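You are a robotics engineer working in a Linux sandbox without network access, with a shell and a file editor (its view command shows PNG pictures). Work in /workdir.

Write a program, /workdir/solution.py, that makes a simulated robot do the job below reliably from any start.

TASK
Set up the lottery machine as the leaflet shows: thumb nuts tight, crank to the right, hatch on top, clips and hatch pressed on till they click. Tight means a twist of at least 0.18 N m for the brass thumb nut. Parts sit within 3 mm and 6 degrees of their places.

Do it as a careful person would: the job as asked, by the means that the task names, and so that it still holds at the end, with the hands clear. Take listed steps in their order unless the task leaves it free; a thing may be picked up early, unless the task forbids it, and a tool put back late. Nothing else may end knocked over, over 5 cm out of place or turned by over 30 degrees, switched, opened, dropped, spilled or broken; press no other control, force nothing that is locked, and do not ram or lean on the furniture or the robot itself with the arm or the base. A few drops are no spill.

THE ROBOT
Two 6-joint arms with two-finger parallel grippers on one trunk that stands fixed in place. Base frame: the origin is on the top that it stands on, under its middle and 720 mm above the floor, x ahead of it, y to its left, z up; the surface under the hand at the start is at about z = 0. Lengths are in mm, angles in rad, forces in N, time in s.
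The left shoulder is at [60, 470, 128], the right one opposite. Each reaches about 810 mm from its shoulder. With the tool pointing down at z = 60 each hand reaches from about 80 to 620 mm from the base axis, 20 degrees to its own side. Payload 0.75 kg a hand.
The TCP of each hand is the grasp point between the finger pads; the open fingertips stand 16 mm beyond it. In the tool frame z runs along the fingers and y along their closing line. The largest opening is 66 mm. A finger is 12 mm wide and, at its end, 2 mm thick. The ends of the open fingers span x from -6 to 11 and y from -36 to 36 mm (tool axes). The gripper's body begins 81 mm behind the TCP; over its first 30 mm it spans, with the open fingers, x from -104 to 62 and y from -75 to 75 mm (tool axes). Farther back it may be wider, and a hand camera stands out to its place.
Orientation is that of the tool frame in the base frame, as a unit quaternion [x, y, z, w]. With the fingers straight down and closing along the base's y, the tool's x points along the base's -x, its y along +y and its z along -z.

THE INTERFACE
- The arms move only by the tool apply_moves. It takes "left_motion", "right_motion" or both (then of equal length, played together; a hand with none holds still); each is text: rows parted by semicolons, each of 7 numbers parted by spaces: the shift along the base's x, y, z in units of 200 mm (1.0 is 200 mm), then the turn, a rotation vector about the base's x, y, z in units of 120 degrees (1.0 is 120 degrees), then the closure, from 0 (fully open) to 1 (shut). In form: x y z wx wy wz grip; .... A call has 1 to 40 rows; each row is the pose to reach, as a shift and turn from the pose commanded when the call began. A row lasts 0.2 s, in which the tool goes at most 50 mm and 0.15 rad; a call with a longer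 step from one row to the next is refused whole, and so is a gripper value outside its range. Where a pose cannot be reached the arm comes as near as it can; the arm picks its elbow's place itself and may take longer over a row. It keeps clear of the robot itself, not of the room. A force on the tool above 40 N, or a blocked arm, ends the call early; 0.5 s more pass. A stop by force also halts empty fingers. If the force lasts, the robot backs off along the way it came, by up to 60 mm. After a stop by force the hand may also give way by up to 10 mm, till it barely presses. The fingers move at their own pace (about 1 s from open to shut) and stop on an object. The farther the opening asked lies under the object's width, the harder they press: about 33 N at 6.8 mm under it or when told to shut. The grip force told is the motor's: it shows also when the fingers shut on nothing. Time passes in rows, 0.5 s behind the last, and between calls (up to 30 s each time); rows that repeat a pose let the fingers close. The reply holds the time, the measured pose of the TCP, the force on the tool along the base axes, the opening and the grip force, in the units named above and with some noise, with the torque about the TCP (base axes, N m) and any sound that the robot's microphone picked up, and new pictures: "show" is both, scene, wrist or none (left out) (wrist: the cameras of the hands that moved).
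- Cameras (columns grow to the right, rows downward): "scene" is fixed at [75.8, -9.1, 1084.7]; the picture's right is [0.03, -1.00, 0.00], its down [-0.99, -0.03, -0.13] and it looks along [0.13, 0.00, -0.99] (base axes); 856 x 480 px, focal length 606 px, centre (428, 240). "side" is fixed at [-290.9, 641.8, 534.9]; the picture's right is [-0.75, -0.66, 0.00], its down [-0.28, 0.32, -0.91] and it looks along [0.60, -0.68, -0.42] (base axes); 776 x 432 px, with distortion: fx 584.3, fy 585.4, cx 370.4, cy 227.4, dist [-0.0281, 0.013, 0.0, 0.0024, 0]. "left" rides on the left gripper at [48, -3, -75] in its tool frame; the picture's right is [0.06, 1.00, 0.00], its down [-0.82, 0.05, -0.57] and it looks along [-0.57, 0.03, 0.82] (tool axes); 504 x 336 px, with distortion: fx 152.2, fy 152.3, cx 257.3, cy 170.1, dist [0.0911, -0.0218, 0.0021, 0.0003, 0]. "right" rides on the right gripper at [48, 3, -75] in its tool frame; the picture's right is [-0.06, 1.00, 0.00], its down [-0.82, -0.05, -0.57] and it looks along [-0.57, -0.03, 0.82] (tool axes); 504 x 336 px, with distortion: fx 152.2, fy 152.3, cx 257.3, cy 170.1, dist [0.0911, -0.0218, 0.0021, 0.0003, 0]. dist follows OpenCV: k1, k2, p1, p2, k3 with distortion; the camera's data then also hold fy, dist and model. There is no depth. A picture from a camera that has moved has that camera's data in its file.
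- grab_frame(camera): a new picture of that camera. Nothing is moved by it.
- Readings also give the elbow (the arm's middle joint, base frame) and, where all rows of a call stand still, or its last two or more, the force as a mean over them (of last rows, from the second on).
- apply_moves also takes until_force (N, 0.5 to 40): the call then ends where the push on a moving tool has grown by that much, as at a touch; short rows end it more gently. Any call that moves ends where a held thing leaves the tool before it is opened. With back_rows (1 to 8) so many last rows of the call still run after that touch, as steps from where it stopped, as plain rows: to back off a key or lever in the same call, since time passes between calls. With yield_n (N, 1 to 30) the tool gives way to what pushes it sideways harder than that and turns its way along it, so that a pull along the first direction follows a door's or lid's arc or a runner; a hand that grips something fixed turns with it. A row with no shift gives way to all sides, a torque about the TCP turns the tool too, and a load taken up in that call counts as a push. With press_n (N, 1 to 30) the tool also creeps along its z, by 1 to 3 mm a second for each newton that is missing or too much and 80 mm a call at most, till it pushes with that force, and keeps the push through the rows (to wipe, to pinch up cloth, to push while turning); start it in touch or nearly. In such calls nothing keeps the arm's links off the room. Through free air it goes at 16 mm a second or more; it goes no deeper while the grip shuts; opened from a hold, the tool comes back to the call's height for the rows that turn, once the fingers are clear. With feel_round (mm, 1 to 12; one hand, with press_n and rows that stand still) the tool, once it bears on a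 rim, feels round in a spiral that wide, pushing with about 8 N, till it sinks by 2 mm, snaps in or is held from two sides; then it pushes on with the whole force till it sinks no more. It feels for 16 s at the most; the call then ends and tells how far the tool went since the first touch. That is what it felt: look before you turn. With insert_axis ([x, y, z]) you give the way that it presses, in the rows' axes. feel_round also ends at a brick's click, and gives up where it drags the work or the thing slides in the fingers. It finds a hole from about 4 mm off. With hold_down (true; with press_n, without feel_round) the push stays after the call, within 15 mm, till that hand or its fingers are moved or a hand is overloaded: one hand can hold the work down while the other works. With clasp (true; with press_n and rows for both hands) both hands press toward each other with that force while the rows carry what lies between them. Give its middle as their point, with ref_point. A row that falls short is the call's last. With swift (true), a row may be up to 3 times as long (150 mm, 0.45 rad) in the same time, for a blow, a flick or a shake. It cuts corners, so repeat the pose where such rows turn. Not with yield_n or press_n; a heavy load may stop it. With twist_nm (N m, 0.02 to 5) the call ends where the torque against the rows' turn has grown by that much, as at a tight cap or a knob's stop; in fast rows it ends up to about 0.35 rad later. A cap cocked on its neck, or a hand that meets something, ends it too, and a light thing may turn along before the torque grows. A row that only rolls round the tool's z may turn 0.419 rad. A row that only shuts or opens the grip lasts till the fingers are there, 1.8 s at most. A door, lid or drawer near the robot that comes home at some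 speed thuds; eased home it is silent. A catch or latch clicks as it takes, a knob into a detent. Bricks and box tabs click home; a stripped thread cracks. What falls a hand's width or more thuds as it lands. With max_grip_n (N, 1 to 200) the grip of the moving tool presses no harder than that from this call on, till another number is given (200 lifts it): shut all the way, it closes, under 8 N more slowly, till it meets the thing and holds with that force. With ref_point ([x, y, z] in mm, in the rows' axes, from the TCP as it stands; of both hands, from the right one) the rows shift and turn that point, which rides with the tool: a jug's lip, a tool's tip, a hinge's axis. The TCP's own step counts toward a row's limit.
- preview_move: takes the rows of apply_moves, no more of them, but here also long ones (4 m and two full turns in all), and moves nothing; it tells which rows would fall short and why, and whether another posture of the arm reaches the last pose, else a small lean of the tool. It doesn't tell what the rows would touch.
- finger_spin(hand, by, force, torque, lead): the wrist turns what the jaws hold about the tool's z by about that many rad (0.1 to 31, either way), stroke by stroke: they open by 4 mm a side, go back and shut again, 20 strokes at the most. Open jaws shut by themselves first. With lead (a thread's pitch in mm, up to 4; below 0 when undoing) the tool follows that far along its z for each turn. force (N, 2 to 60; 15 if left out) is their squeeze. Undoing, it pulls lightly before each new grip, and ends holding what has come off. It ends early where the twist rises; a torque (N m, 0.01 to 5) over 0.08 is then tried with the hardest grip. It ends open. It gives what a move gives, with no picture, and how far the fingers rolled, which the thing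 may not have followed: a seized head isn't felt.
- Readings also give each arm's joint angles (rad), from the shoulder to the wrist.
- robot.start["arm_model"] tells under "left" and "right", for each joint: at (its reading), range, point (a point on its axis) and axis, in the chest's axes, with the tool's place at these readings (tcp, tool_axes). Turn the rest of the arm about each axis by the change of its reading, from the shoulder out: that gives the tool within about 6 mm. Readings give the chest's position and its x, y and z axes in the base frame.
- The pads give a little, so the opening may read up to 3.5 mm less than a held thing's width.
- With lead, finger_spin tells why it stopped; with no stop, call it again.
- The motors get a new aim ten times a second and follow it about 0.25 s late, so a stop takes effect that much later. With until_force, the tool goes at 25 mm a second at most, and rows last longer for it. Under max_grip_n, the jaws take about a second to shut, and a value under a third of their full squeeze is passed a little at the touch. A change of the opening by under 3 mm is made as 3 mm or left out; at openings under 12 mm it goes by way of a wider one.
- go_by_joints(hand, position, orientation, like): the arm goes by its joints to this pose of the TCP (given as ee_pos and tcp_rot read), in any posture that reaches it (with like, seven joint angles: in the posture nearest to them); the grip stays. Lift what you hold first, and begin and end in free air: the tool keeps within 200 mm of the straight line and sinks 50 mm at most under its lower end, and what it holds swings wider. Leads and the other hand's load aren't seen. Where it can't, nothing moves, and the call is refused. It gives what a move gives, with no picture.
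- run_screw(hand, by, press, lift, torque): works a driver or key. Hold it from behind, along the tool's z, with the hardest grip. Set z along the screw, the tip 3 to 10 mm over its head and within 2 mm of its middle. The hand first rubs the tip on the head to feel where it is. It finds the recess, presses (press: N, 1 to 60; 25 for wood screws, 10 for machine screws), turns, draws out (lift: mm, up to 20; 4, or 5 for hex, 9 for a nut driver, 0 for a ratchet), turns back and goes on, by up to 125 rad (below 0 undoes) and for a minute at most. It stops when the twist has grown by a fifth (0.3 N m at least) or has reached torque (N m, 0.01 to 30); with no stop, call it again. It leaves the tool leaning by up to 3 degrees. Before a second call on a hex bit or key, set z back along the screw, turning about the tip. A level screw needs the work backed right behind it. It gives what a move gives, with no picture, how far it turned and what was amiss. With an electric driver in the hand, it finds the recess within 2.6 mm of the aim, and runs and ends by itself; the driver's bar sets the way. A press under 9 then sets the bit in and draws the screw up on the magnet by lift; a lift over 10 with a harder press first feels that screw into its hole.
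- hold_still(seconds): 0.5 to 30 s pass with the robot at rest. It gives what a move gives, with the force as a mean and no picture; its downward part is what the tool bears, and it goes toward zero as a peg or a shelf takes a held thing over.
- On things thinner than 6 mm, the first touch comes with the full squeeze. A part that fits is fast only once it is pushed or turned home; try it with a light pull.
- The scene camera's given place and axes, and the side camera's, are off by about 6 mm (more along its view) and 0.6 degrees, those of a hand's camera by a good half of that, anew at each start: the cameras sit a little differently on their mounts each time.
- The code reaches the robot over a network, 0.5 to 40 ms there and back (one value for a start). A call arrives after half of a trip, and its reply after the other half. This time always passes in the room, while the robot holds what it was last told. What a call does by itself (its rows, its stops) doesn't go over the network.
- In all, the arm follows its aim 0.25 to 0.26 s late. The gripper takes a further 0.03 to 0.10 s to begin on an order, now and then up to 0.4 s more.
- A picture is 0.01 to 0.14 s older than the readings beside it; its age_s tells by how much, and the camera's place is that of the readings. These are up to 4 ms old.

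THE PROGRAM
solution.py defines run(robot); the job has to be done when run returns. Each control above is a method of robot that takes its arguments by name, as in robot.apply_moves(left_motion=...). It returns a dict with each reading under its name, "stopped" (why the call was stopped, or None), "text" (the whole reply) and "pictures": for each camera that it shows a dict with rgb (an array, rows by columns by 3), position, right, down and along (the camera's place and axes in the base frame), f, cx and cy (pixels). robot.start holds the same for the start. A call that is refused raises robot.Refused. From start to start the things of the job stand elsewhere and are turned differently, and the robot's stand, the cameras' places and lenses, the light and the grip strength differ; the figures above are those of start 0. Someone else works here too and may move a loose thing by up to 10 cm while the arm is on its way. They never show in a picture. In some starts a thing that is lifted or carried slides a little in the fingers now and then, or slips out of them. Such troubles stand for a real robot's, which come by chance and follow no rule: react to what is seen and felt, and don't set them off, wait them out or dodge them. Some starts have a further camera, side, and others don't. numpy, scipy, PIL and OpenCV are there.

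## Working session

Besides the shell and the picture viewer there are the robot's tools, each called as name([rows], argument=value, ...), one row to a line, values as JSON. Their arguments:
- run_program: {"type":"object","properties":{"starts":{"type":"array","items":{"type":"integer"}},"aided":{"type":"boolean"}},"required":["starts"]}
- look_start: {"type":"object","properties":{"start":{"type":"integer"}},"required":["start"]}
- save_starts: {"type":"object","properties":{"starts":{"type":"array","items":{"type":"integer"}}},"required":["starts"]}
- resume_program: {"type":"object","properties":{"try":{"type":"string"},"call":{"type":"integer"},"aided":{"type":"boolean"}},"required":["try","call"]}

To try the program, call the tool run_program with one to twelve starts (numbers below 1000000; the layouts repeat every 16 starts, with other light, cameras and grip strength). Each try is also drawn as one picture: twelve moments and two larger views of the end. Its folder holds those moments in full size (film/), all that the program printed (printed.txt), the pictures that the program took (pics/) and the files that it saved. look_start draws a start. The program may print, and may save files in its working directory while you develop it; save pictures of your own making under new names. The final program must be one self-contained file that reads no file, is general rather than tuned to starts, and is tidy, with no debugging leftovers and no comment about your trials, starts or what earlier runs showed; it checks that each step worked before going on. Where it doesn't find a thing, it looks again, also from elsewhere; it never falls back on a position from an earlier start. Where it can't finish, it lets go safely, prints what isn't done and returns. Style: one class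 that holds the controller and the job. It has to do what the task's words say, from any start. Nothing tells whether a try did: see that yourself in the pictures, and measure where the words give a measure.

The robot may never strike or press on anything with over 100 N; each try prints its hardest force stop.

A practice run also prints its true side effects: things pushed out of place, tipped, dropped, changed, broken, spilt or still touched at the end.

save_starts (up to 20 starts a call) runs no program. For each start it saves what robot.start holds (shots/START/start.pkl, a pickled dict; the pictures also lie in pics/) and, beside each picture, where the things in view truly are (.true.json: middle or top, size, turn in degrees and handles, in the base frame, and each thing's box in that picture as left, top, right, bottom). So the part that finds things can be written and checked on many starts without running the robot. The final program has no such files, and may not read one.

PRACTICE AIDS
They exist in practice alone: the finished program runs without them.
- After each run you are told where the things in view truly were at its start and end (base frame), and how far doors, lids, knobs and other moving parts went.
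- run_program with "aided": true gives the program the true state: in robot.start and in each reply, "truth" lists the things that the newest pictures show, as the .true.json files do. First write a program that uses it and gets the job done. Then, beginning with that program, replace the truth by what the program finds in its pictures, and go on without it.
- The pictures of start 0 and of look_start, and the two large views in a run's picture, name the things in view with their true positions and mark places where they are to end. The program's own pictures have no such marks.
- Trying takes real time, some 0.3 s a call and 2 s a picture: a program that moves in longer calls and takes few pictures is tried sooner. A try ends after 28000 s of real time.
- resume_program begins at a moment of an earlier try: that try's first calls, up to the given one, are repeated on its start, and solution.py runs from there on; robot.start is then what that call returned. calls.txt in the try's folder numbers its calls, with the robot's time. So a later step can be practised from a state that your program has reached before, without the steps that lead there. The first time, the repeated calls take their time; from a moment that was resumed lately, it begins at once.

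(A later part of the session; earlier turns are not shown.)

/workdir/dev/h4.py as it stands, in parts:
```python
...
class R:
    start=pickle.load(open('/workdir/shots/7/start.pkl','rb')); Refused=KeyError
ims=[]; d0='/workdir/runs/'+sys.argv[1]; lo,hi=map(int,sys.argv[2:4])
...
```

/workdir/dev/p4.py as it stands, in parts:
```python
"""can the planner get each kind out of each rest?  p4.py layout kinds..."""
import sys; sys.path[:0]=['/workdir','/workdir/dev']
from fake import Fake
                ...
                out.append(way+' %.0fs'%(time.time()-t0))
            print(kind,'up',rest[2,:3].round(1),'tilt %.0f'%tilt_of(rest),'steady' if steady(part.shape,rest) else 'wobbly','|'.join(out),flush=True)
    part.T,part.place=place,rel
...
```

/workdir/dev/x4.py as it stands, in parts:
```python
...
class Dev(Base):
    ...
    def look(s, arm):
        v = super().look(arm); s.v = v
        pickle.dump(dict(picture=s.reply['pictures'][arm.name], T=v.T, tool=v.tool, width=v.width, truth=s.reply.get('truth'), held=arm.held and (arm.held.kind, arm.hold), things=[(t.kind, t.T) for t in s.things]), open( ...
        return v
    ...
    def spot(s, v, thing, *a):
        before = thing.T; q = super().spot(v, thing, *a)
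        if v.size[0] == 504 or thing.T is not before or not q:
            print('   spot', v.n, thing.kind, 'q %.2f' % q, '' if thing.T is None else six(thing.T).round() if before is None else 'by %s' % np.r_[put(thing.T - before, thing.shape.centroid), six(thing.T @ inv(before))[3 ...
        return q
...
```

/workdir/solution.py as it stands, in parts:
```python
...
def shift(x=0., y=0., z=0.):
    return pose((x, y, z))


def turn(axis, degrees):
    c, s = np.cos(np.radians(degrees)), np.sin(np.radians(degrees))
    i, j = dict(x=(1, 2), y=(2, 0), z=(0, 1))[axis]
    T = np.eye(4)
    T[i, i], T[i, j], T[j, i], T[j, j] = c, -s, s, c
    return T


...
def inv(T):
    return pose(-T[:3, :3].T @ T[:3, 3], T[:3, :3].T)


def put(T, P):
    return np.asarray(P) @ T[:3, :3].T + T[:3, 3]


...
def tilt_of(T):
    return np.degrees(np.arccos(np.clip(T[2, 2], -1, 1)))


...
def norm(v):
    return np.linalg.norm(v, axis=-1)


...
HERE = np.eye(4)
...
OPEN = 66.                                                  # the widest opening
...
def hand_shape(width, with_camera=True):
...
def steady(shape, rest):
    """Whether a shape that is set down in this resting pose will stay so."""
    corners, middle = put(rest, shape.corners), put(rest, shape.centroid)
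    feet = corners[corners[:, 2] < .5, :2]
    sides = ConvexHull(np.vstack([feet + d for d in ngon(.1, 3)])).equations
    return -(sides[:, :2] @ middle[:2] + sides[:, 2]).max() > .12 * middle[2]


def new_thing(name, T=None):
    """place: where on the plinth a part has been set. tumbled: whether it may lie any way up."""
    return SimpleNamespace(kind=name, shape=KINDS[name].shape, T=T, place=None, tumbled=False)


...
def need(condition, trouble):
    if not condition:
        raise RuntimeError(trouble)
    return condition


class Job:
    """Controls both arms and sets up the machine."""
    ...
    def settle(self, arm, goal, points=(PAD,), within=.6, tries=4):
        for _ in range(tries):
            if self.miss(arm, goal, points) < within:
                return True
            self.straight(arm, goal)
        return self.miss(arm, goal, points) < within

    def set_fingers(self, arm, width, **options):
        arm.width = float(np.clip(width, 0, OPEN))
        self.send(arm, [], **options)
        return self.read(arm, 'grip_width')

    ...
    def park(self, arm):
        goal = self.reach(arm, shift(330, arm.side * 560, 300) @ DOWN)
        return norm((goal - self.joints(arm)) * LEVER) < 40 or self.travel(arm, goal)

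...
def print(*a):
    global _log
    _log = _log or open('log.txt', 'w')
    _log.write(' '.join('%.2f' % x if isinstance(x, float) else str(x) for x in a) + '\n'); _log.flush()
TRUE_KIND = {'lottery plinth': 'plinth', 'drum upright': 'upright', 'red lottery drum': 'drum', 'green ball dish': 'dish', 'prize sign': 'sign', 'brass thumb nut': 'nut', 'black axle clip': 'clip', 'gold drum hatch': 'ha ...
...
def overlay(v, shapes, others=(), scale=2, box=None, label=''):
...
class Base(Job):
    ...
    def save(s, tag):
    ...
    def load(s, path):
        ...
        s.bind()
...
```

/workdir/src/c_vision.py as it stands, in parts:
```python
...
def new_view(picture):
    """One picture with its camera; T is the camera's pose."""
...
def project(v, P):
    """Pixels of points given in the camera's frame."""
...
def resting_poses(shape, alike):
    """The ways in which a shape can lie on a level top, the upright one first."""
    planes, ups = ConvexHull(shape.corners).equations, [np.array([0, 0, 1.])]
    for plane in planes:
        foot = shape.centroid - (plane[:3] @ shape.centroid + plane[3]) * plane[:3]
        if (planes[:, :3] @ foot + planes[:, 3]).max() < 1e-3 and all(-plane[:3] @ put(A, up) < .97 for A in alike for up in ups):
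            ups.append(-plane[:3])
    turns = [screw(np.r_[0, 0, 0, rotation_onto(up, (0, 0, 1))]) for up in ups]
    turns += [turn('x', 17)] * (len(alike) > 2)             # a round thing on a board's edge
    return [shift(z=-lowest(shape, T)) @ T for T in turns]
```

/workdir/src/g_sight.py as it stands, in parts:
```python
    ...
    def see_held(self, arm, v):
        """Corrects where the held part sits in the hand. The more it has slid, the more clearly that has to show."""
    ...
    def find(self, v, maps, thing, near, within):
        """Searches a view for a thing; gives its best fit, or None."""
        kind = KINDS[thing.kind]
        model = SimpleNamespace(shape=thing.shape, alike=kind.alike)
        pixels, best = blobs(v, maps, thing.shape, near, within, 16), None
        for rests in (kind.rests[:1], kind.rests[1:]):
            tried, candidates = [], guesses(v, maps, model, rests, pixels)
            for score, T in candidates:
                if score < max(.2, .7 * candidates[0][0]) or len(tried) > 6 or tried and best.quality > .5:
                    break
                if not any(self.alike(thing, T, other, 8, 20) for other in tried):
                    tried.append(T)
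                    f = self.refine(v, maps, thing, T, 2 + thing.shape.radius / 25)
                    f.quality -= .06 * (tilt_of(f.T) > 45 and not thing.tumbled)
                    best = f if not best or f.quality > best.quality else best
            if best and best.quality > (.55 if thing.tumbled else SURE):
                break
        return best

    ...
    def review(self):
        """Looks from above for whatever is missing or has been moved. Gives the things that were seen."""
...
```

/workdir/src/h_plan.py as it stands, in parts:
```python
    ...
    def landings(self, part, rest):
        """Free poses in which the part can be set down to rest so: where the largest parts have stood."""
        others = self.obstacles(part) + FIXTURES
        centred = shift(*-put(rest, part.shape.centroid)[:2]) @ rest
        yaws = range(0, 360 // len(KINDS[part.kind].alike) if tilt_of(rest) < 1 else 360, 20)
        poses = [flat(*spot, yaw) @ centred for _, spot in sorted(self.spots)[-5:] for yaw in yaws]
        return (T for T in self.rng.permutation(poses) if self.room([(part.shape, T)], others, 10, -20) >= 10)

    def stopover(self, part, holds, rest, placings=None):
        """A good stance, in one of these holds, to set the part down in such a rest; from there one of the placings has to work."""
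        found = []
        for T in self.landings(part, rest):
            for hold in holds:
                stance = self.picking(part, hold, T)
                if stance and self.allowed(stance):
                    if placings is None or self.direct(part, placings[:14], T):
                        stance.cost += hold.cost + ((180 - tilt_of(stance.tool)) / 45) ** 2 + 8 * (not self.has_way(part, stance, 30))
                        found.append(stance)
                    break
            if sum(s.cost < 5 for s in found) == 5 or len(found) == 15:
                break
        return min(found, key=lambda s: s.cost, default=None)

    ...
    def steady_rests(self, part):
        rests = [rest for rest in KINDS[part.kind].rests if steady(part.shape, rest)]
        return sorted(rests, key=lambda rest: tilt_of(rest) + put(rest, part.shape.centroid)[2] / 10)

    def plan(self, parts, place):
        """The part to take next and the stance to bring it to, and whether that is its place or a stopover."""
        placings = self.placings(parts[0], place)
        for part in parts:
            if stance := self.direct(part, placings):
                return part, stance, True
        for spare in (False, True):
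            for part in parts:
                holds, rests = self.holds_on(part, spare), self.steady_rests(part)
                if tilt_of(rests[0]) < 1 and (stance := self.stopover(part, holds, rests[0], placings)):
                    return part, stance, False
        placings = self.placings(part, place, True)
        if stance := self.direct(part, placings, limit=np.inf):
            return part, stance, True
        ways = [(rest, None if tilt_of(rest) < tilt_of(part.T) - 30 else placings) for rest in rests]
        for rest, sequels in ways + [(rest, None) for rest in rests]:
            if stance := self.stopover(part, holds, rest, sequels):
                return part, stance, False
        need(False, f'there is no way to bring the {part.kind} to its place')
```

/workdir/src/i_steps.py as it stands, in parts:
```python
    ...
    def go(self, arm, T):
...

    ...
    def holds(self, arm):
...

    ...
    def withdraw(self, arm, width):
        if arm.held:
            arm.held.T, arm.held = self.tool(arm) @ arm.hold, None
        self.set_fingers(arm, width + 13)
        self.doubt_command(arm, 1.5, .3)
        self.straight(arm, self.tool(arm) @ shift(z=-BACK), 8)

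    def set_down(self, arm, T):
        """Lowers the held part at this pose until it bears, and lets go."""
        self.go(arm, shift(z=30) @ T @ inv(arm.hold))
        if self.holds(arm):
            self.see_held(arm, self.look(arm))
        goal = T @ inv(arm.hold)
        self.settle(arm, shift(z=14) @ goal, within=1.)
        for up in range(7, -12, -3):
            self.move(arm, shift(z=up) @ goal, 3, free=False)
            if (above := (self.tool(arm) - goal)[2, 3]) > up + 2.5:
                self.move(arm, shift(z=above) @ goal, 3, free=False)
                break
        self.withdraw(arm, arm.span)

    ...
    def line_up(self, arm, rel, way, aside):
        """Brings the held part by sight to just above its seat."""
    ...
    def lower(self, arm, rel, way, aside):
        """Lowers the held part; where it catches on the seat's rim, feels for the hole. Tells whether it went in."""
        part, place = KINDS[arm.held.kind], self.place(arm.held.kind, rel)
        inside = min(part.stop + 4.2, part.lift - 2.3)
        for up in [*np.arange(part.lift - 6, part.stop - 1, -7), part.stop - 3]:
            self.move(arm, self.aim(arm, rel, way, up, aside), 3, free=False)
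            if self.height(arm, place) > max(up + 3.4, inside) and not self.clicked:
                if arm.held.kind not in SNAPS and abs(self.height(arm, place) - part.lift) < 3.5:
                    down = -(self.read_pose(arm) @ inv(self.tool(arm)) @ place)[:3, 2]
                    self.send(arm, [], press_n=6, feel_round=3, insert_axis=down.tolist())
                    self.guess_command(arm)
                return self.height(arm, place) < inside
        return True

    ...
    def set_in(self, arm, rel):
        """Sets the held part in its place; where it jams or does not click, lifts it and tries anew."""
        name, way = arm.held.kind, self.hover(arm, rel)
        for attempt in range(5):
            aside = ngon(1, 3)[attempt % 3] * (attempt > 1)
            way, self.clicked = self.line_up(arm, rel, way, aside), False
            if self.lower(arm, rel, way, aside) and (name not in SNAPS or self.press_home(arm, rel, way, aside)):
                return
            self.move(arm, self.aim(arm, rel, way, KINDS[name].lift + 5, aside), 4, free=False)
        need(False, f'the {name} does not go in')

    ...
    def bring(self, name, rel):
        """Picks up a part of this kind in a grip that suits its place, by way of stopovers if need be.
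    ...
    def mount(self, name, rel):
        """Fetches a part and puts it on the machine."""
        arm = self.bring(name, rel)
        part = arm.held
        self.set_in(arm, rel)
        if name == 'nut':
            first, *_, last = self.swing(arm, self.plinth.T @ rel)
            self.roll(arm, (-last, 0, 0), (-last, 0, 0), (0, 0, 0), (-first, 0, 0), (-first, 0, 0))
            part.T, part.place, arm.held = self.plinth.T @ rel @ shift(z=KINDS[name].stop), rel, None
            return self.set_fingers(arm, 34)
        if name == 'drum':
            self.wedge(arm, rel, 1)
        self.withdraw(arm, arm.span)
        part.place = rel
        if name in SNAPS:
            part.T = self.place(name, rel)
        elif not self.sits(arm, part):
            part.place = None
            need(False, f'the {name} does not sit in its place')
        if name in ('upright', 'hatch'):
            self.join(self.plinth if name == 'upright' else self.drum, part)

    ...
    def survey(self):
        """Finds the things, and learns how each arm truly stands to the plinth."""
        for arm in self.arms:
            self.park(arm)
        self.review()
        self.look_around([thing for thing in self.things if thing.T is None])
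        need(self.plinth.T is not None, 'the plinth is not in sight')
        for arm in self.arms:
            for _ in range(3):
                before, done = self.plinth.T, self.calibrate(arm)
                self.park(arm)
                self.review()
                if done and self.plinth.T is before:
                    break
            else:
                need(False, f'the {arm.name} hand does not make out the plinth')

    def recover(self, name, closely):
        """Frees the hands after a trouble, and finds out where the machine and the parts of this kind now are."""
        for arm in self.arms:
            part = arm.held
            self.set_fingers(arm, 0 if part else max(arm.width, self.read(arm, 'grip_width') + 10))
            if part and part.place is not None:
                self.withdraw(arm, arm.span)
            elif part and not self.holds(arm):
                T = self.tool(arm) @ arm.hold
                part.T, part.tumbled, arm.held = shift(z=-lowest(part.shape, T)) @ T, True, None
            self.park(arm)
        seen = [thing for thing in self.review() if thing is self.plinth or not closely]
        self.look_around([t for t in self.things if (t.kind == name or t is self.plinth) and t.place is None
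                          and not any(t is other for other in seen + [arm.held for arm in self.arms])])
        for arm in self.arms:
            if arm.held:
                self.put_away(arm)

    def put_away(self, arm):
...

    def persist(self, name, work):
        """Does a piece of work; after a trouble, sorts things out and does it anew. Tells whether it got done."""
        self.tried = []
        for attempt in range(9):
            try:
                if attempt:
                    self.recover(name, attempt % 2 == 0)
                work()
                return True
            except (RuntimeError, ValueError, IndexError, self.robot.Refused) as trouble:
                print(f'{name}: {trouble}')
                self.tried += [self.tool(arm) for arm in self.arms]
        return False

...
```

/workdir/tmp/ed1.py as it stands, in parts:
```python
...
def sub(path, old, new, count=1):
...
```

```bash
cd /workdir/tmp; cat > e.py <<'EOF'
from ed1 import sub
p='../src/h_plan.py'
sub(p, '''        """Free poses in which the part can be set down to rest so: where the largest parts have stood."""
''', '''        """Free poses in which the part can be set down to rest so: where the largest parts have stood, or the sign's holder."""
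        if part.kind == 'sign' and tilt_of(rest) < 1:
            return [thing.T for thing in self.things if thing.kind == 'holder'][-1:]
''')
sub(p, """    def stopover(self, part, holds, rest, placings=None):""", """    def stopover(self, part, holds, rest, placings=None, choice=5):""")
sub(p, """            if sum(s.cost < 5 for s in found) == 5 or len(found) == 15:""", """            if sum(s.cost < 5 for s in found) == choice or len(found) == 3 * choice:""")
sub(p, """if steady(part.shape, rest)]""", """if tilt_of(rest) < 1 or steady(part.shape, rest)]""")
sub(p, """                if tilt_of(rests[0]) < 1 and (stance := self.stopover(part, holds, rests[0], placings)):""", """                if stance := self.stopover(part, holds, rests[0], placings):""")
sub(p, """        ways = [(rest, None if tilt_of(rest) < tilt_of(part.T) - 30 else placings) for rest in rests]
        for rest, sequels in ways + [(rest, None) for rest in rests]:
            if stance := self.stopover(part, holds, rest, sequels):
""", """        ways = [(rest, None if tilt_of(rest) < tilt_of(part.T) - 30 else placings) for rest in rests]
        for way in ways + [(rest, None, 1) for rest in rests]:
            if stance := self.stopover(part, holds, *way):
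""")
p='../src/i_steps.py'
sub(p, '''        """Lowers the held part at this pose until it bears, and lets go."""
        self.go(arm, shift(z=30) @ T @ inv(arm.hold))
        if self.holds(arm):
            self.see_held(arm, self.look(arm))
        goal = T @ inv(arm.hold)
        self.settle(arm, shift(z=14) @ goal, within=1.)
        for up in range(7, -12, -3):
''', '''        """Lowers the held part at this pose until it bears, and lets go."""
        in_holder = arm.held.kind == 'sign' and tilt_of(T) < 10
        self.go(arm, shift(z=30 + 8 * in_holder) @ T @ inv(arm.hold))
        self.see_held(arm, self.look(arm))
        goal = T @ inv(arm.hold)
        self.settle(arm, shift(z=14 + 13 * in_holder) @ goal, [arm.hold[:3, 3]], .8)
        if in_holder:
            need(self.lower(arm, inv(self.plinth.T) @ T, HERE, (0, 0)), 'the sign does not go into its holder')
        for up in () if in_holder else range(7, -12, -3):
''')
sub(p, """        inside = min(part.stop + 4.2, part.lift - 2.3)
""", """        inside, self.clicked = min(part.stop + 4.2, part.lift - 2.3), False
""")
sub(p, """            way, self.clicked = self.line_up(arm, rel, way, aside), False
""", """            way = self.line_up(arm, rel, way, aside)
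""")
sub(p, """        arm = self.bring(name, rel)
        part = arm.held
""", """        arm = next((arm for arm in self.arms if arm.held), None) or self.bring(name, rel)
        part = arm.held
""")
sub(p, '''        """Frees the hands after a trouble, and finds out where the machine and the parts of this kind now are."""
''', '''        """Finds out after a trouble where the machine and the parts of this kind now are.

        Done closely, this takes the hands' cameras, and what a hand holds is set down to be gripped anew."""
''')
sub(p, """            self.park(arm)
        seen = [thing for thing in self.review()""", """            self.park(arm)
            self.set_fingers(arm, 0 if arm.held else OPEN)
        seen = [thing for thing in self.review()""")
sub(p, """            if arm.held:
                self.put_away(arm)
""", """            if arm.held and closely:
                self.put_away(arm)
""")
sub(p, "for attempt in range(9):", "for attempt in range(11):")
p='../src/c_vision.py'
sub(p, """    turns += [turn('x', 17)] * (len(alike) > 2)             # a round thing on a board's edge
""", """    if len(alike) > 2:                                      # it may also stand leaning on some edge
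        turns += [turn('x', 17)]
    else:
        turns += [turn(axis, lean) for axis in 'xy' for lean in (28, -28)[:3 - len(alike)]]
""")
sub('../src/g_sight.py', "f.quality -= .06 * (tilt_of(f.T) > 45 and not thing.tumbled)", "f.quality -= .06 * (tilt_of(f.T) > 23 and not thing.tumbled)")
EOF
python3 e.py; cd ..; ./mk dev/x4.py dev/r.py; cat > dev/f4.py <<'EOF'
"""search a tumbled thing in saved views: f4.py RUN kind calls..."""
import sys; sys.path[:0]=['/workdir','/workdir/dev']
from solution import *
from builtins import print
class R:
    start=pickle.load(open('/workdir/shots/7/start.pkl','rb')); Refused=KeyError
run_,kind=sys.argv[1:3]; ims=[]
for c in sys.argv[3:]:
    d=pickle.load(open(f'/workdir/runs/{run_}/v_{int(c):04d}.pkl','rb')); s=Job(R())
    s.things=[new_thing(k,T) for k,T in d['things']]; s.plinth=s.things[0]
    true=[t for t in d['truth'] if TRUE_KIND.get(t['name'])==kind and t['tilt']>5]
    part=[t for t in s.things if t.kind==kind]; part=min(part,key=lambda t:norm(t.T[:2,3]-true[0]['centre'][:2])) if true else part[0]; part.tumbled=True
    v=new_view(d['picture']); v.T,v.tool=d['T'],d['tool']; v.robot=[(hand_shape(round(d['width']),False),v.tool)]
    t0=time.time(); q=s.spot(v,part,700)
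    print(c,'q %.2f'%q,put(part.T,part.shape.middle).round(),'tilt %.0f'%tilt_of(part.T),[(t['centre'],t['tilt']) for t in true],'%.0fs'%(time.time()-t0))
    m=project(v,put(inv(v.T)@part.T,part.shape.middle)).clip(60,v.size-60).astype(int)
    ims.append(overlay(v,[(part.shape,part.T)],v.robot,3,(m[0]-60,m[1]-60,m[0]+60,m[1]+60),c))
w,h=ims[0].size; M=Image.new('RGB',(w*len(ims),h))
for k,im in enumerate(ims): M.paste(im,(k*w,0))
M.save('m.png')
EOF
cd tmp; (timeout 400 python3 ../dev/p4.py 0 upright sign > p4b.txt 2>&1 &) ; python3 ../dev/f4.py 040_start96 upright 88 119 131; python3 ../dev/f4.py 040_start97 clip 484 486 517 521 523; sleep 40; cat p4b.txt
```

```text
88 q 0.00 [ 307. -176.   68.] tilt 6 [([321.0, -223.0, 71.0], 35)] 8s
119 q 0.50 [ 305. -226.   70.] tilt 36 [([321.0, -223.0, 71.0], 35)] 6s
131 q 0.37 [327.  33.  62.] tilt 72 [([321.0, -223.0, 71.0], 35)] 7s
484 q 0.48 [410. 112.  10.] tilt 0 [([413.0, 125.0, 18.0], 180)] 3s
486 q 0.58 [409. 112.   9.] tilt 0 [([413.0, 125.0, 18.0], 180)] 0s
517 q 0.64 [377. 111.  16.] tilt 11 [([380.0, 122.0, 18.0], 180)] 1s
521 q 0.51 [379. 112.  10.] tilt 0 [([380.0, 122.0, 18.0], 180)] 4s
523 q 0.57 [379. 112.   9.] tilt 0 [([380.0, 122.0, 18.0], 180)] 0s
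upright up [0. 0. 1.] tilt 0 steady  ok 0s| ok 0s| ok 0s
upright up [ 0.  -1.  -0.2] tilt 101 steady  0 ok 1s| 0 ok 1s| 0 ok 1s
upright up [-0.9  0.  -0.4] tilt 116 steady  0 ok 1s| 0 ok 1s| 116 0 ok 3s
upright up [ 0.   1.  -0.2] tilt 101 steady  101 0 ok 3s| 101 0 ok 3s| 0 ok 1s
upright up [1. 0. 0.] tilt 90 steady  0 ok 1s| 90 0 ok 3s| 0 ok 1s
upright up [0.  0.5 0.9] tilt 28 wobbly  ok 0s| ok 1s| ok 0s
upright up [ 0.  -0.5  0.9] tilt 28 wobbly  ok 1s| ok 0s| ok 0s
upright up [-0.5  0.   0.9] tilt 28 wobbly  0 ok 1s| 0 ok 1s| 0 ok 1s
upright up [0.5 0.  0.9] tilt 28 wobbly  ok 0s| ok 0s| ok 1s
sign up [0. 0. 1.] tilt 0 wobbly  ok 0s| ok 0s| ok 0s
sign up [0. 1. 0.] tilt 90 steady  90 90 90 90 90 7s| 90 90 90 90 90 7s| 90 90 90 90 90 7s
sign up [-1.   0.   0.2] tilt 77 steady  77 ok 2s| ok 0s| ok 0s
```

```bash
cd /workdir; ls; wc -l src/*.py; cat mk; ls runs | tail -20; cat dev/r2.py; cat dev/w1.py; cat dev/r.py
```

```text
dev
mk
pics
runs
shots
solution.py
src
start0
tmp
   239 src/a_geo.py
   164 src/b_shapes.py
   278 src/c_vision.py
    54 src/d_arm.py
    89 src/e_kit.py
   234 src/f_motion.py
   294 src/g_sight.py
   164 src/h_plan.py
   429 src/i_steps.py
    71 src/z_dev.py
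  2016 total
#!/bin/bash
# dev build: ./mk dev/x1.py
cd /workdir; cat src/[a-y]_*.py src/z_dev.py "$@" > solution.py; python3 -c "import solution" 
036_start93
036_start94
036_start95
037_start80
038_start80
039_start80
040_start100
040_start101
040_start102
040_start103
040_start104
040_start105
040_start106
040_start110
040_start96
040_start97
040_start98
040_start99
041_start110
042_start80
def run(robot):
    s = Dev(robot); s.load('/workdir/runs/033_start87/state_37.pkl'); s.last = 2; s.run(); s.report()
def run(robot):
    s = Dev(robot); s.load('/workdir/runs/036_start80/state_643.pkl')
    place = s.plinth.T @ s.drum.place
    stances = [t for t in s.placings(s.drum, place) if s.picking(s.drum, t) and s.allowed(t)]
    for t in stances[:1]: print('STANCE', t.arm.name, (put(t.grip, PAD) - (0, 0, 70)).round(), t.grip[:3, 2].round(2), 'cost %.1f' % t.cost)
    stance = stances[0]; arm = stance.arm
    def rel(T): return six(inv(s.plinth.T @ s.drum.place @ shift(z=70)) @ T @ shift(z=70)).round(1)
    for rep in range(3):
      for pre, push, down in ((10, 3, 2), (10, 4.5, 2), (14, 3, 3)):
       for side in (1, -1):
        s.go(arm, stance.tool @ shift(z=-BACK)); s.see_seat(s.look(arm), 'hatch')
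        s.grasp(s.drum, stance); arm.hold = inv(s.tool(arm)) @ s.in_slots()
        v = s.look(arm); s.check_hold(arm, v); s.see_seat(v, 'drum')
        axle = s.plinth.T @ s.drum.place @ shift(z=70)
        s.move(arm, axle @ shift(0, 0, -down) @ turn('x', side * (pre - .5)) @ shift(z=-70) @ inv(arm.hold), 4, free=False)
        s.move(arm, axle @ shift(0, side * push, -down) @ turn('x', -side * .5) @ shift(z=-70) @ inv(arm.hold), 3, free=False)
        a = rel(s.tool(arm) @ arm.hold)
        s.glide(arm, [s.joints(arm)], free=False)
        b = rel(s.tool(arm) @ arm.hold)
        v = s.look(arm); s.check_hold(arm, v); s.see_seat(v, 'drum'); c = rel(s.tool(arm) @ arm.hold)
        s.withdraw(arm, arm.span)
        s.robot.hold_still(seconds=4)
        s.see_seat(s.look(arm), 'hatch')
        print('WEDGE', side, pre, push, down, 'pushed', a[:4], 'relaxed', b[:4], 'seen', c[:4], 'END', rel(s.drum.T)[:4], s.true('red')[0][3])
    s.report()
def run(robot):
    s = Dev(robot); s.run(); s.report()
```

```bash
cd /workdir; cat src/i_steps.py
```

```text
    # ------------------------------------------------------------ picking up and setting down
    def go(self, arm, T):
        q = self.reach(arm, T)
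        need(q is not None and self.travel(arm, q), f'the {arm.name} hand did not get through')

    def move(self, arm, T, pace=8., **options):
        need(self.straight(arm, T, pace, **options), f'the {arm.name} hand was stopped')

    def close_on(self, arm, width):
        self.set_fingers(arm, 0)
        arm.span = self.set_fingers(arm, 0) if self.read(arm, 'finger_force') < 15 else self.read(arm, 'grip_width')
        self.doubt_command(arm, 1.5, .3)
        return abs(arm.span + 1 - width) < 4.5

    def holds(self, arm):
        return arm.held is not None and abs(self.read(arm, 'grip_width') - arm.span) < 4

    def check_hold(self, arm, v):
        need(self.holds(arm) and self.see_held(arm, v).score > .15, f'the {arm.held.kind} does not sit in the hand')

    def grasp(self, part, stance):
        """Looks at the part from just before the grip, and closes the fingers on it."""
        arm, pick = stance.arm, self.picking(part, stance)
        self.park(self.partner(arm))
        for within in (10, 12, 16, 22):
            arm.width = min(OPEN, stance.width + 24)
            self.go(arm, need(pick, f'the {part.kind} cannot be gripped as planned').tool @ shift(z=-BACK))
            v = self.look(arm)
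            if part.place is None:
                need(self.spot(v, part), f'the {part.kind} is not where it was')
            else:
                self.see_seat(v, 'hatch')
            pick = self.picking(part, stance)
            if pick and self.miss(arm, pick.tool @ shift(z=-BACK), [PAD, (0, 40, 0)]) < within:
                break
        else:
            need(False, f'the {part.kind} is seen in another place at each look')
        arm.width = min(OPEN, stance.width + 14)
        self.move(arm, pick.tool @ shift(z=-BACK + 12))
        self.move(arm, pick.tool)
        self.settle(arm, pick.tool, within=1.3, tries=2)
        if not self.close_on(arm, stance.width):
            self.withdraw(arm, stance.width)
            need(False, f'the fingers did not close on the {part.kind}')
        arm.held, arm.hold = part, inv(self.tool(arm)) @ part.T @ pick.turn

    def lift(self, arm):
        """Lifts the part just gripped; where something overhangs it, first draws it out from under that."""
        T, part, others = self.tool(arm), arm.held, self.obstacles()

        def crowding(aside):
            way = [*np.linspace((0, 0, 4), (*aside, 4), int(norm(aside) / 6)), *np.linspace((*aside, 4), (*aside, 45), 7)]
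            joints = [self.reach(arm, pose(p) @ T) for p in way]
            return len(way) / 2 + sum(99 if q is None else 5 - self.room(self.movers(arm, q), others, 5, -np.inf) for q in joints)

        aside, seated = (0, 0), self.on_plinth(part.T[:3, 3]) or part.kind == 'sign' and tilt_of(part.T) < 10
        if not seated and crowding(aside) > 10:
            aside = min([aside, *ngon(30, 8), *ngon(55, 8), *ngon(80, 8)], key=crowding)
        for corner in [(0, 0, 4), (*aside, 4)] * any(aside) + [(*aside, 30)]:
            self.move(arm, pose(corner) @ T)

    def take(self, part, stance):
        """Picks the part up and sees how it sits in the hand. Where it stood there is now room to set things down."""
        self.grasp(part, stance)
        foot = lowest(part.shape, part.T)
        if part.kind == 'sign' and tilt_of(part.T) < 10 and foot < TOP - 5:
            self.things.append(new_thing('holder', part.T))
        elif tilt_of(part.T) < 3 and foot < TOP - 5:
            self.spots.append((part.shape.radius, (*put(part.T, part.shape.centroid)[:2], foot)))
        self.lift(stance.arm)
        self.check_hold(stance.arm, self.look(stance.arm))
        part.tumbled = False

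    def withdraw(self, arm, width):
        if arm.held:
            arm.held.T, arm.held = self.tool(arm) @ arm.hold, None
        self.set_fingers(arm, width + 13)
        self.doubt_command(arm, 1.5, .3)
        self.straight(arm, self.tool(arm) @ shift(z=-BACK), 8)

    def set_down(self, arm, T):
        """Lowers the held part at this pose until it bears, and lets go."""
        in_holder = arm.held.kind == 'sign' and tilt_of(T) < 10
        self.go(arm, shift(z=30 + 8 * in_holder) @ T @ inv(arm.hold))
        self.see_held(arm, self.look(arm))
        goal = T @ inv(arm.hold)
        self.settle(arm, shift(z=14 + 13 * in_holder) @ goal, [arm.hold[:3, 3]], .8)
        if in_holder:
            need(self.lower(arm, inv(self.plinth.T) @ T, HERE, (0, 0)), 'the sign does not go into its holder')
        for up in () if in_holder else range(7, -12, -3):
            self.move(arm, shift(z=up) @ goal, 3, free=False)
            if (above := (self.tool(arm) - goal)[2, 3]) > up + 2.5:
                self.move(arm, shift(z=above) @ goal, 3, free=False)
                break
        self.withdraw(arm, arm.span)

    # ------------------------------------------------------------ setting a part in its place
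    def place(self, name, rel):
        """Where a part belongs; the hatch goes with the drum."""
        return self.drum.T @ shift(z=133) if name == 'hatch' else self.plinth.T @ rel

    def height(self, arm, place):
        """How far the held part is above its place."""
        key = KINDS[arm.held.kind].key
        return put(inv(place) @ self.tool(arm) @ arm.hold, key)[2] - key[2]

    def aim(self, arm, rel, way, up, aside=(0, 0)):
        """The tool's pose that has the held part so far above its place, turned the given way."""
        name = arm.held.kind
        return self.place(name, rel) @ BIAS.get(name, HERE) @ shift(*aside, up) @ way @ inv(arm.hold)

    def hover(self, arm, rel):
        """Carries the held part over its place. Gives the way in which it is turned there."""
        part = arm.held
        stance = need(self.placing(arm, part, self.place(part.kind, rel), inv(arm.hold), arm.span), 'the grip does not suit')
        self.go(arm, shift(z=KINDS[part.kind].lift + 12) @ stance.tool)
        return stance.turn

    def line_up(self, arm, rel, way, aside):
        """Brings the held part by sight to just above its seat."""
        name = arm.held.kind
        for _ in range(5):
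            v = self.look(arm)
            self.check_hold(arm, v)
            self.see_seat(v, name)
            goal, key = self.aim(arm, rel, way, KINDS[name].lift + 3, aside), [put(arm.hold, KINDS[name].key)]
            off = self.miss(arm, goal, key)
            if off > 22 or norm(rotvec(inv(goal) @ self.tool(arm))) > .09:
                way = self.hover(arm, rel)
            elif self.settle(arm, goal, key, .7) and off < 3 or off < 1.6:
                break
        return way

    def lower(self, arm, rel, way, aside):
        """Lowers the held part; where it catches on the seat's rim, feels for the hole. Tells whether it went in."""
        part, place = KINDS[arm.held.kind], self.place(arm.held.kind, rel)
        inside, self.clicked = min(part.stop + 4.2, part.lift - 2.3), False
        for up in [*np.arange(part.lift - 6, part.stop - 1, -7), part.stop - 3]:
            self.move(arm, self.aim(arm, rel, way, up, aside), 3, free=False)
            if self.height(arm, place) > max(up + 3.4, inside) and not self.clicked:
                if arm.held.kind not in SNAPS and abs(self.height(arm, place) - part.lift) < 3.5:
                    down = -(self.read_pose(arm) @ inv(self.tool(arm)) @ place)[:3, 2]
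                    self.send(arm, [], press_n=6, feel_round=3, insert_axis=down.tolist())
                    self.guess_command(arm)
                return self.height(arm, place) < inside
        return True

    def press_home(self, arm, rel, way, aside):
        """Brings the held part to bear and pushes it toward its place, harder step by step, until there is a click."""
        place, up = self.place(arm.held.kind, rel), -3
        while not self.clicked and up > -12 and self.height(arm, place) < up + 1.5:
            up -= 3
            self.move(arm, self.aim(arm, rel, way, up, aside), 3, free=False)
        q = solve(arm.base, self.aim(arm, rel, way, self.height(arm, place), aside))
        lead = -place[:3, 2] @ jacobian(arm.base, q, put(place, (0, 0, 7)))[:3] / 1000 / STIFFNESS
        for force in range(10, 48, 4):
            if self.clicked or not self.send(arm, [q - sag(q) + lead * force] * 2):
                break
        self.send(arm, [q - sag(q) + lead] * 2)
        return self.clicked

    def set_in(self, arm, rel):
        """Sets the held part in its place; where it jams or does not click, lifts it and tries anew."""
        name, way = arm.held.kind, self.hover(arm, rel)
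        for attempt in range(5):
            aside = ngon(1, 3)[attempt % 3] * (attempt > 1)
            way = self.line_up(arm, rel, way, aside)
            if self.lower(arm, rel, way, aside) and (name not in SNAPS or self.press_home(arm, rel, way, aside)):
                return
            self.move(arm, self.aim(arm, rel, way, KINDS[name].lift + 5, aside), 4, free=False)
        need(False, f'the {name} does not go in')

    def sits(self, arm, part):
        """Looks whether the part that the hand has just let go is in its place."""
        v = self.look(arm)
        self.see_machine(v)
        if part is self.drum:
            return self.see_drum(v) and norm(put(part.T - self.plinth.T @ part.place, (0, 0, 70))) < 3
        place = self.plinth.T @ part.place
        part.T = min((place @ A for A in KINDS[part.kind].alike), key=lambda T: norm(rotvec(inv(T) @ part.T)))
        return self.see_part(v, part, spread(2, 2, 1.5, 2, 2, 2)) and self.alike(part, part.T, place, 3.3, 6)

    def join(self, host, part):
        """From here on the part counts as a piece of its host."""
        T = part.place if host is self.plinth else shift(z=133)
        host.shape = merge([(host.shape, HERE), (part.shape, T)])
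        self.things = [thing for thing in self.things if thing is not part]

    def bring(self, name, rel):
        """Picks up a part of this kind in a grip that suits its place, by way of stopovers if need be.

        One that has fallen goes first, since it may lie in the way."""
        for _ in range(4):
            place = self.place(name, rel)
            parts = [t for t in self.things if t.kind == name and t.place is None and t.T is not None]
            parts = need([t for t in parts if t.tumbled] or parts, f'no {name} is in sight')
            part, stance, final = self.plan(sorted(parts, key=lambda t: norm((t.T - place)[:3, 3])), place)
            self.take(part, stance)
            if final:
                return stance.arm
            self.set_down(stance.arm, stance.tool @ inv(stance.grip))
        need(False, f'the {name} cannot be got into a grip that suits')

    def mount(self, name, rel):
        """Fetches a part and puts it on the machine."""
        arm = next((arm for arm in self.arms if arm.held), None) or self.bring(name, rel)
        part = arm.held
        self.set_in(arm, rel)
        if name == 'nut':
            first, *_, last = self.swing(arm, self.plinth.T @ rel)
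            self.roll(arm, (-last, 0, 0), (-last, 0, 0), (0, 0, 0), (-first, 0, 0), (-first, 0, 0))
            part.T, part.place, arm.held = self.plinth.T @ rel @ shift(z=KINDS[name].stop), rel, None
            return self.set_fingers(arm, 34)
        if name == 'drum':
            self.wedge(arm, rel, 1)
        self.withdraw(arm, arm.span)
        part.place = rel
        if name in SNAPS:
            part.T = self.place(name, rel)
        elif not self.sits(arm, part):
            part.place = None
            need(False, f'the {name} does not sit in its place')
        if name in ('upright', 'hatch'):
            self.join(self.plinth if name == 'upright' else self.drum, part)

    # ------------------------------------------------------------ the nuts
    def nut_stance(self, T, angle):
        """The hand leans a little outward, so that its body clears the upright."""
        return T @ shift(z=12) @ turn('y', KINDS['nut'].lean) @ turn('z', angle) @ shift(1.5, 0, 10) @ DOWN

    def swing(self, arm, seat):
        """The angles at which the arm can hold a nut on this seat."""
        return [a for a in range(-SWING, SWING + 1) if self.reach(arm, self.nut_stance(seat, a), .03) is not None]

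    def roll(self, arm, *rows):
        """Each row gives a clockwise roll about the fingers, a push along them and an opening. Gives the last twist."""
        done = self.play(arm, [(arm.command @ turn('z', angle) @ shift(z=push), width) for angle, push, width in rows])
        return -self.read(arm, 'moment') @ self.read_pose(arm)[:3, 2] if done else np.inf

    def centre_on(self, arm, nut, angle):
        """Looks at the nut on its stud and brings the open fingers round it. Gives its height and the tool's pose."""
        self.set_fingers(arm, 34)
        for _ in range(3):
            v = self.look(arm)
            self.see_seat(v, 'nut')
            need(self.see_part(v, nut, spread(1, 1, 2, 2, 2, .1)), 'the nut is not on its stud')
            seat = self.plinth.T @ nut.place
            x, y, up = put(inv(seat), put(nut.T, (0, 0, 12))) - (0, 0, 12)
            if np.hypot(x, y) > 3.5 or up > 11:
                nut.place = None
                need(False, 'the nut is not on its stud')
            goal = self.nut_stance(seat @ shift(x, y, max(up, 0)), angle)
            off = self.miss(arm, goal, [PAD])
            self.settle(arm, goal, [PAD, (0, 30, -60)], 1., 3)
            if off < 4:
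                break
        return up, goal

    def run_down(self, arm, nut, running):
        """Turns the nut in strokes, which the upright keeps short, until it will not follow. Notes the strokes' twists."""
        for _ in range(20):
            first, *_, last = self.swing(arm, self.plinth.T @ nut.place)
            up, goal = self.centre_on(arm, nut, first)
            half = (first - last) / 2
            push = 3. * (up > KINDS['nut'].stop - 1.6)
            for _ in range(7):
                back = [(0, 0, 33), (half, 0, 33), (2 * half, 0, 33), (2 * half, 0, 33), (2 * half, 0, 22)]
                ahead = [(2 * half, push, 22)] * bool(push) + [(half, push, 22), (0, push, 22), (0, push, 22)]
                twist = self.roll(arm, *back, *ahead)
                walked = norm((put(self.tool(arm), PAD) - put(goal, PAD))[:2])
                if push and twist < np.inf:
                    self.roll(arm, (0, 0, 33), (0, -push, 33))
                if up < 2.5 and (twist > np.median(running) + .15 or walked > 3):
                    return
                running.append(min(twist, .3))
                if walked > 2.3 or twist == np.inf:
                    break

    def tighten(self, arm, nut, running):
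        """Turns on in the hardest grip, by small steps, until the twist has risen well past what is asked for."""
        angles = self.swing(arm, self.plinth.T @ nut.place)[2:-4]
        up, _ = self.centre_on(arm, nut, angles[-1])
        need(self.close_on(arm, 26), 'the fingers did not close on the nut')
        start, turned, rise, most = self.tool(arm), 0., 0., 0.
        while most < .28 and turned < len(angles) - 2 and self.miss(arm, start, [PAD]) < 3:
            step = 2.2 if rise < .07 else .7
            rise = self.roll(arm, (step, 0, 0), (step, 0, 0)) - running
            turned, most = turned + step, max(most, rise)
            need(rise < np.inf, 'the hand was stopped at the nut')
        self.roll(arm, (-1, 0, 0), (-1, 0, 34))
        return most > .22 and up < 1.5

    def screw_down(self, nut):
        """Runs the nut down its stud and tightens it."""
        seat = self.plinth.T @ nut.place
        arm = min(self.arms, key=lambda a: self.miss(a, self.nut_stance(seat, 0), [PAD]))
        if self.miss(arm, self.nut_stance(seat, 0), [PAD]) > 20:
            grip = inv(seat) @ self.nut_stance(seat, 0)
            stances = [self.placing(a, nut, seat, grip, 26) for a in self.arms]
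            arm = min(need([s for s in stances if s], 'the nut is out of reach'), key=lambda s: s.cost).arm
            self.park(self.partner(arm))
            arm.width = 34
            self.go(arm, shift(z=BACK) @ seat @ grip)
        running = [.13]
        for _ in range(4):
            self.run_down(arm, nut, running)
            if self.tighten(arm, nut, np.median(running)):
                self.move(arm, self.nut_stance(self.plinth.T @ nut.place, 0))
                return self.withdraw(arm, 23)
        need(False, 'the nut does not get tight')

    # ------------------------------------------------------------ the drum
    def wedge(self, arm, rel, side):
        """Rolls the held drum against one wall of its slots: its axle is not quite round, and only so will it stay upright."""
        v = self.look(arm)
        self.check_hold(arm, v)
        self.see_seat(v, 'drum')
        for push, tilt in ((0, 11), (3.3, -.4)):
            drum = self.plinth.T @ rel @ shift(0, side * push, 68) @ turn('x', side * tilt) @ shift(z=-70)
            self.move(arm, drum @ inv(arm.hold), 3, free=False)
        self.glide(arm, [self.joints(arm)], free=False)

    def right_drum(self):
        """Turns the drum back where it has rolled, until it is seen to stay with its hatch on top."""
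        for attempt in range(8):
            place = self.plinth.T @ self.drum.place
            stances = [s for s in self.placings(self.drum, place) if self.picking(self.drum, s) and self.allowed(s)]
            stance = need(stances, 'the drum is out of reach')[0]
            arm = stance.arm
            self.park(self.partner(arm))
            arm.width = OPEN
            self.go(arm, stance.tool @ shift(z=-BACK))
            self.robot.hold_still(seconds=4)
            self.see_seat(self.look(arm), 'hatch')
            if norm(put(self.drum.T - self.plinth.T @ self.drum.place, (0, 0, 146))[:2]) < 2.3 + .3 * attempt:
                return
            if self.picking(self.drum, stance):
                self.grasp(self.drum, stance)
                arm.hold = inv(self.tool(arm)) @ self.in_slots()
                self.wedge(arm, self.drum.place, (-1) ** attempt)
                self.withdraw(arm, arm.span)
        need(False, 'the drum does not stay upright')

    # ------------------------------------------------------------ the job
    def survey(self):
        """Finds the things, and learns how each arm truly stands to the plinth."""
        for arm in self.arms:
            self.park(arm)
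        self.review()
        self.look_around([thing for thing in self.things if thing.T is None])
        need(self.plinth.T is not None, 'the plinth is not in sight')
        for arm in self.arms:
            for _ in range(3):
                before, done = self.plinth.T, self.calibrate(arm)
                self.park(arm)
                self.review()
                if done and self.plinth.T is before:
                    break
            else:
                need(False, f'the {arm.name} hand does not make out the plinth')

    def recover(self, name, closely):
        """Finds out after a trouble where the machine and the parts of this kind now are.

        Done closely, this takes the hands' cameras, and what a hand holds is set down to be gripped anew."""
        for arm in self.arms:
            part = arm.held
            self.set_fingers(arm, 0 if part else max(arm.width, self.read(arm, 'grip_width') + 10))
            if part and part.place is not None:
                self.withdraw(arm, arm.span)
            elif part and not self.holds(arm):
                T = self.tool(arm) @ arm.hold
                part.T, part.tumbled, arm.held = shift(z=-lowest(part.shape, T)) @ T, True, None
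            self.park(arm)
            self.set_fingers(arm, 0 if arm.held else OPEN)
        seen = [thing for thing in self.review() if thing is self.plinth or not closely]
        self.look_around([t for t in self.things if (t.kind == name or t is self.plinth) and t.place is None
                          and not any(t is other for other in seen + [arm.held for arm in self.arms])])
        for arm in self.arms:
            if arm.held and closely:
                self.put_away(arm)

    def put_away(self, arm):
        part = arm.held
        self.see_held(arm, self.look(arm))
        hold = SimpleNamespace(arm=arm, grip=inv(arm.hold), width=arm.span, cost=0)
        stance = next(filter(None, (self.stopover(part, [hold], rest) for rest in self.steady_rests(part))), None)
        self.set_down(arm, need(stance, f'there is no room to set the {part.kind} down').tool @ arm.hold)
        self.park(arm)

    def persist(self, name, work):
        """Does a piece of work; after a trouble, sorts things out and does it anew. Tells whether it got done."""
        self.tried = []
        for attempt in range(11):
            try:
                if attempt:
                    self.recover(name, attempt % 2 == 0)
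                work()
                return True
            except (RuntimeError, ValueError, IndexError, self.robot.Refused) as trouble:
                print(f'{name}: {trouble}')
                self.tried += [self.tool(arm) for arm in self.arms]
        return False

    def step(self, name, rel):
        def part():
            return next((thing for thing in self.things if thing.place is rel), None)

        if not part():
            self.review()
            self.mount(name, rel)
        if name == 'nut':
            self.screw_down(part())

    def stand_back(self):
        need(not any(arm.held for arm in self.arms), 'a hand is not free')
        need(all([self.park(arm) for arm in self.arms]), 'a hand is not clear')

    def run(self):
        work, right_drum = [('survey', self.survey)], [('drum', self.right_drum)]
        for name, rel in STEPS:
            step = [(name, partial(self.step, name, rel))]
            work += right_drum + step + right_drum if name == 'hatch' else step + right_drum * (name in ('drum', 'bell'))
        while work and self.persist(*work[0]):
            del work[0]
        self.persist('hands', self.stand_back)
        if work:
            print('Not done:', ', '.join(name for name, _ in work))
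```

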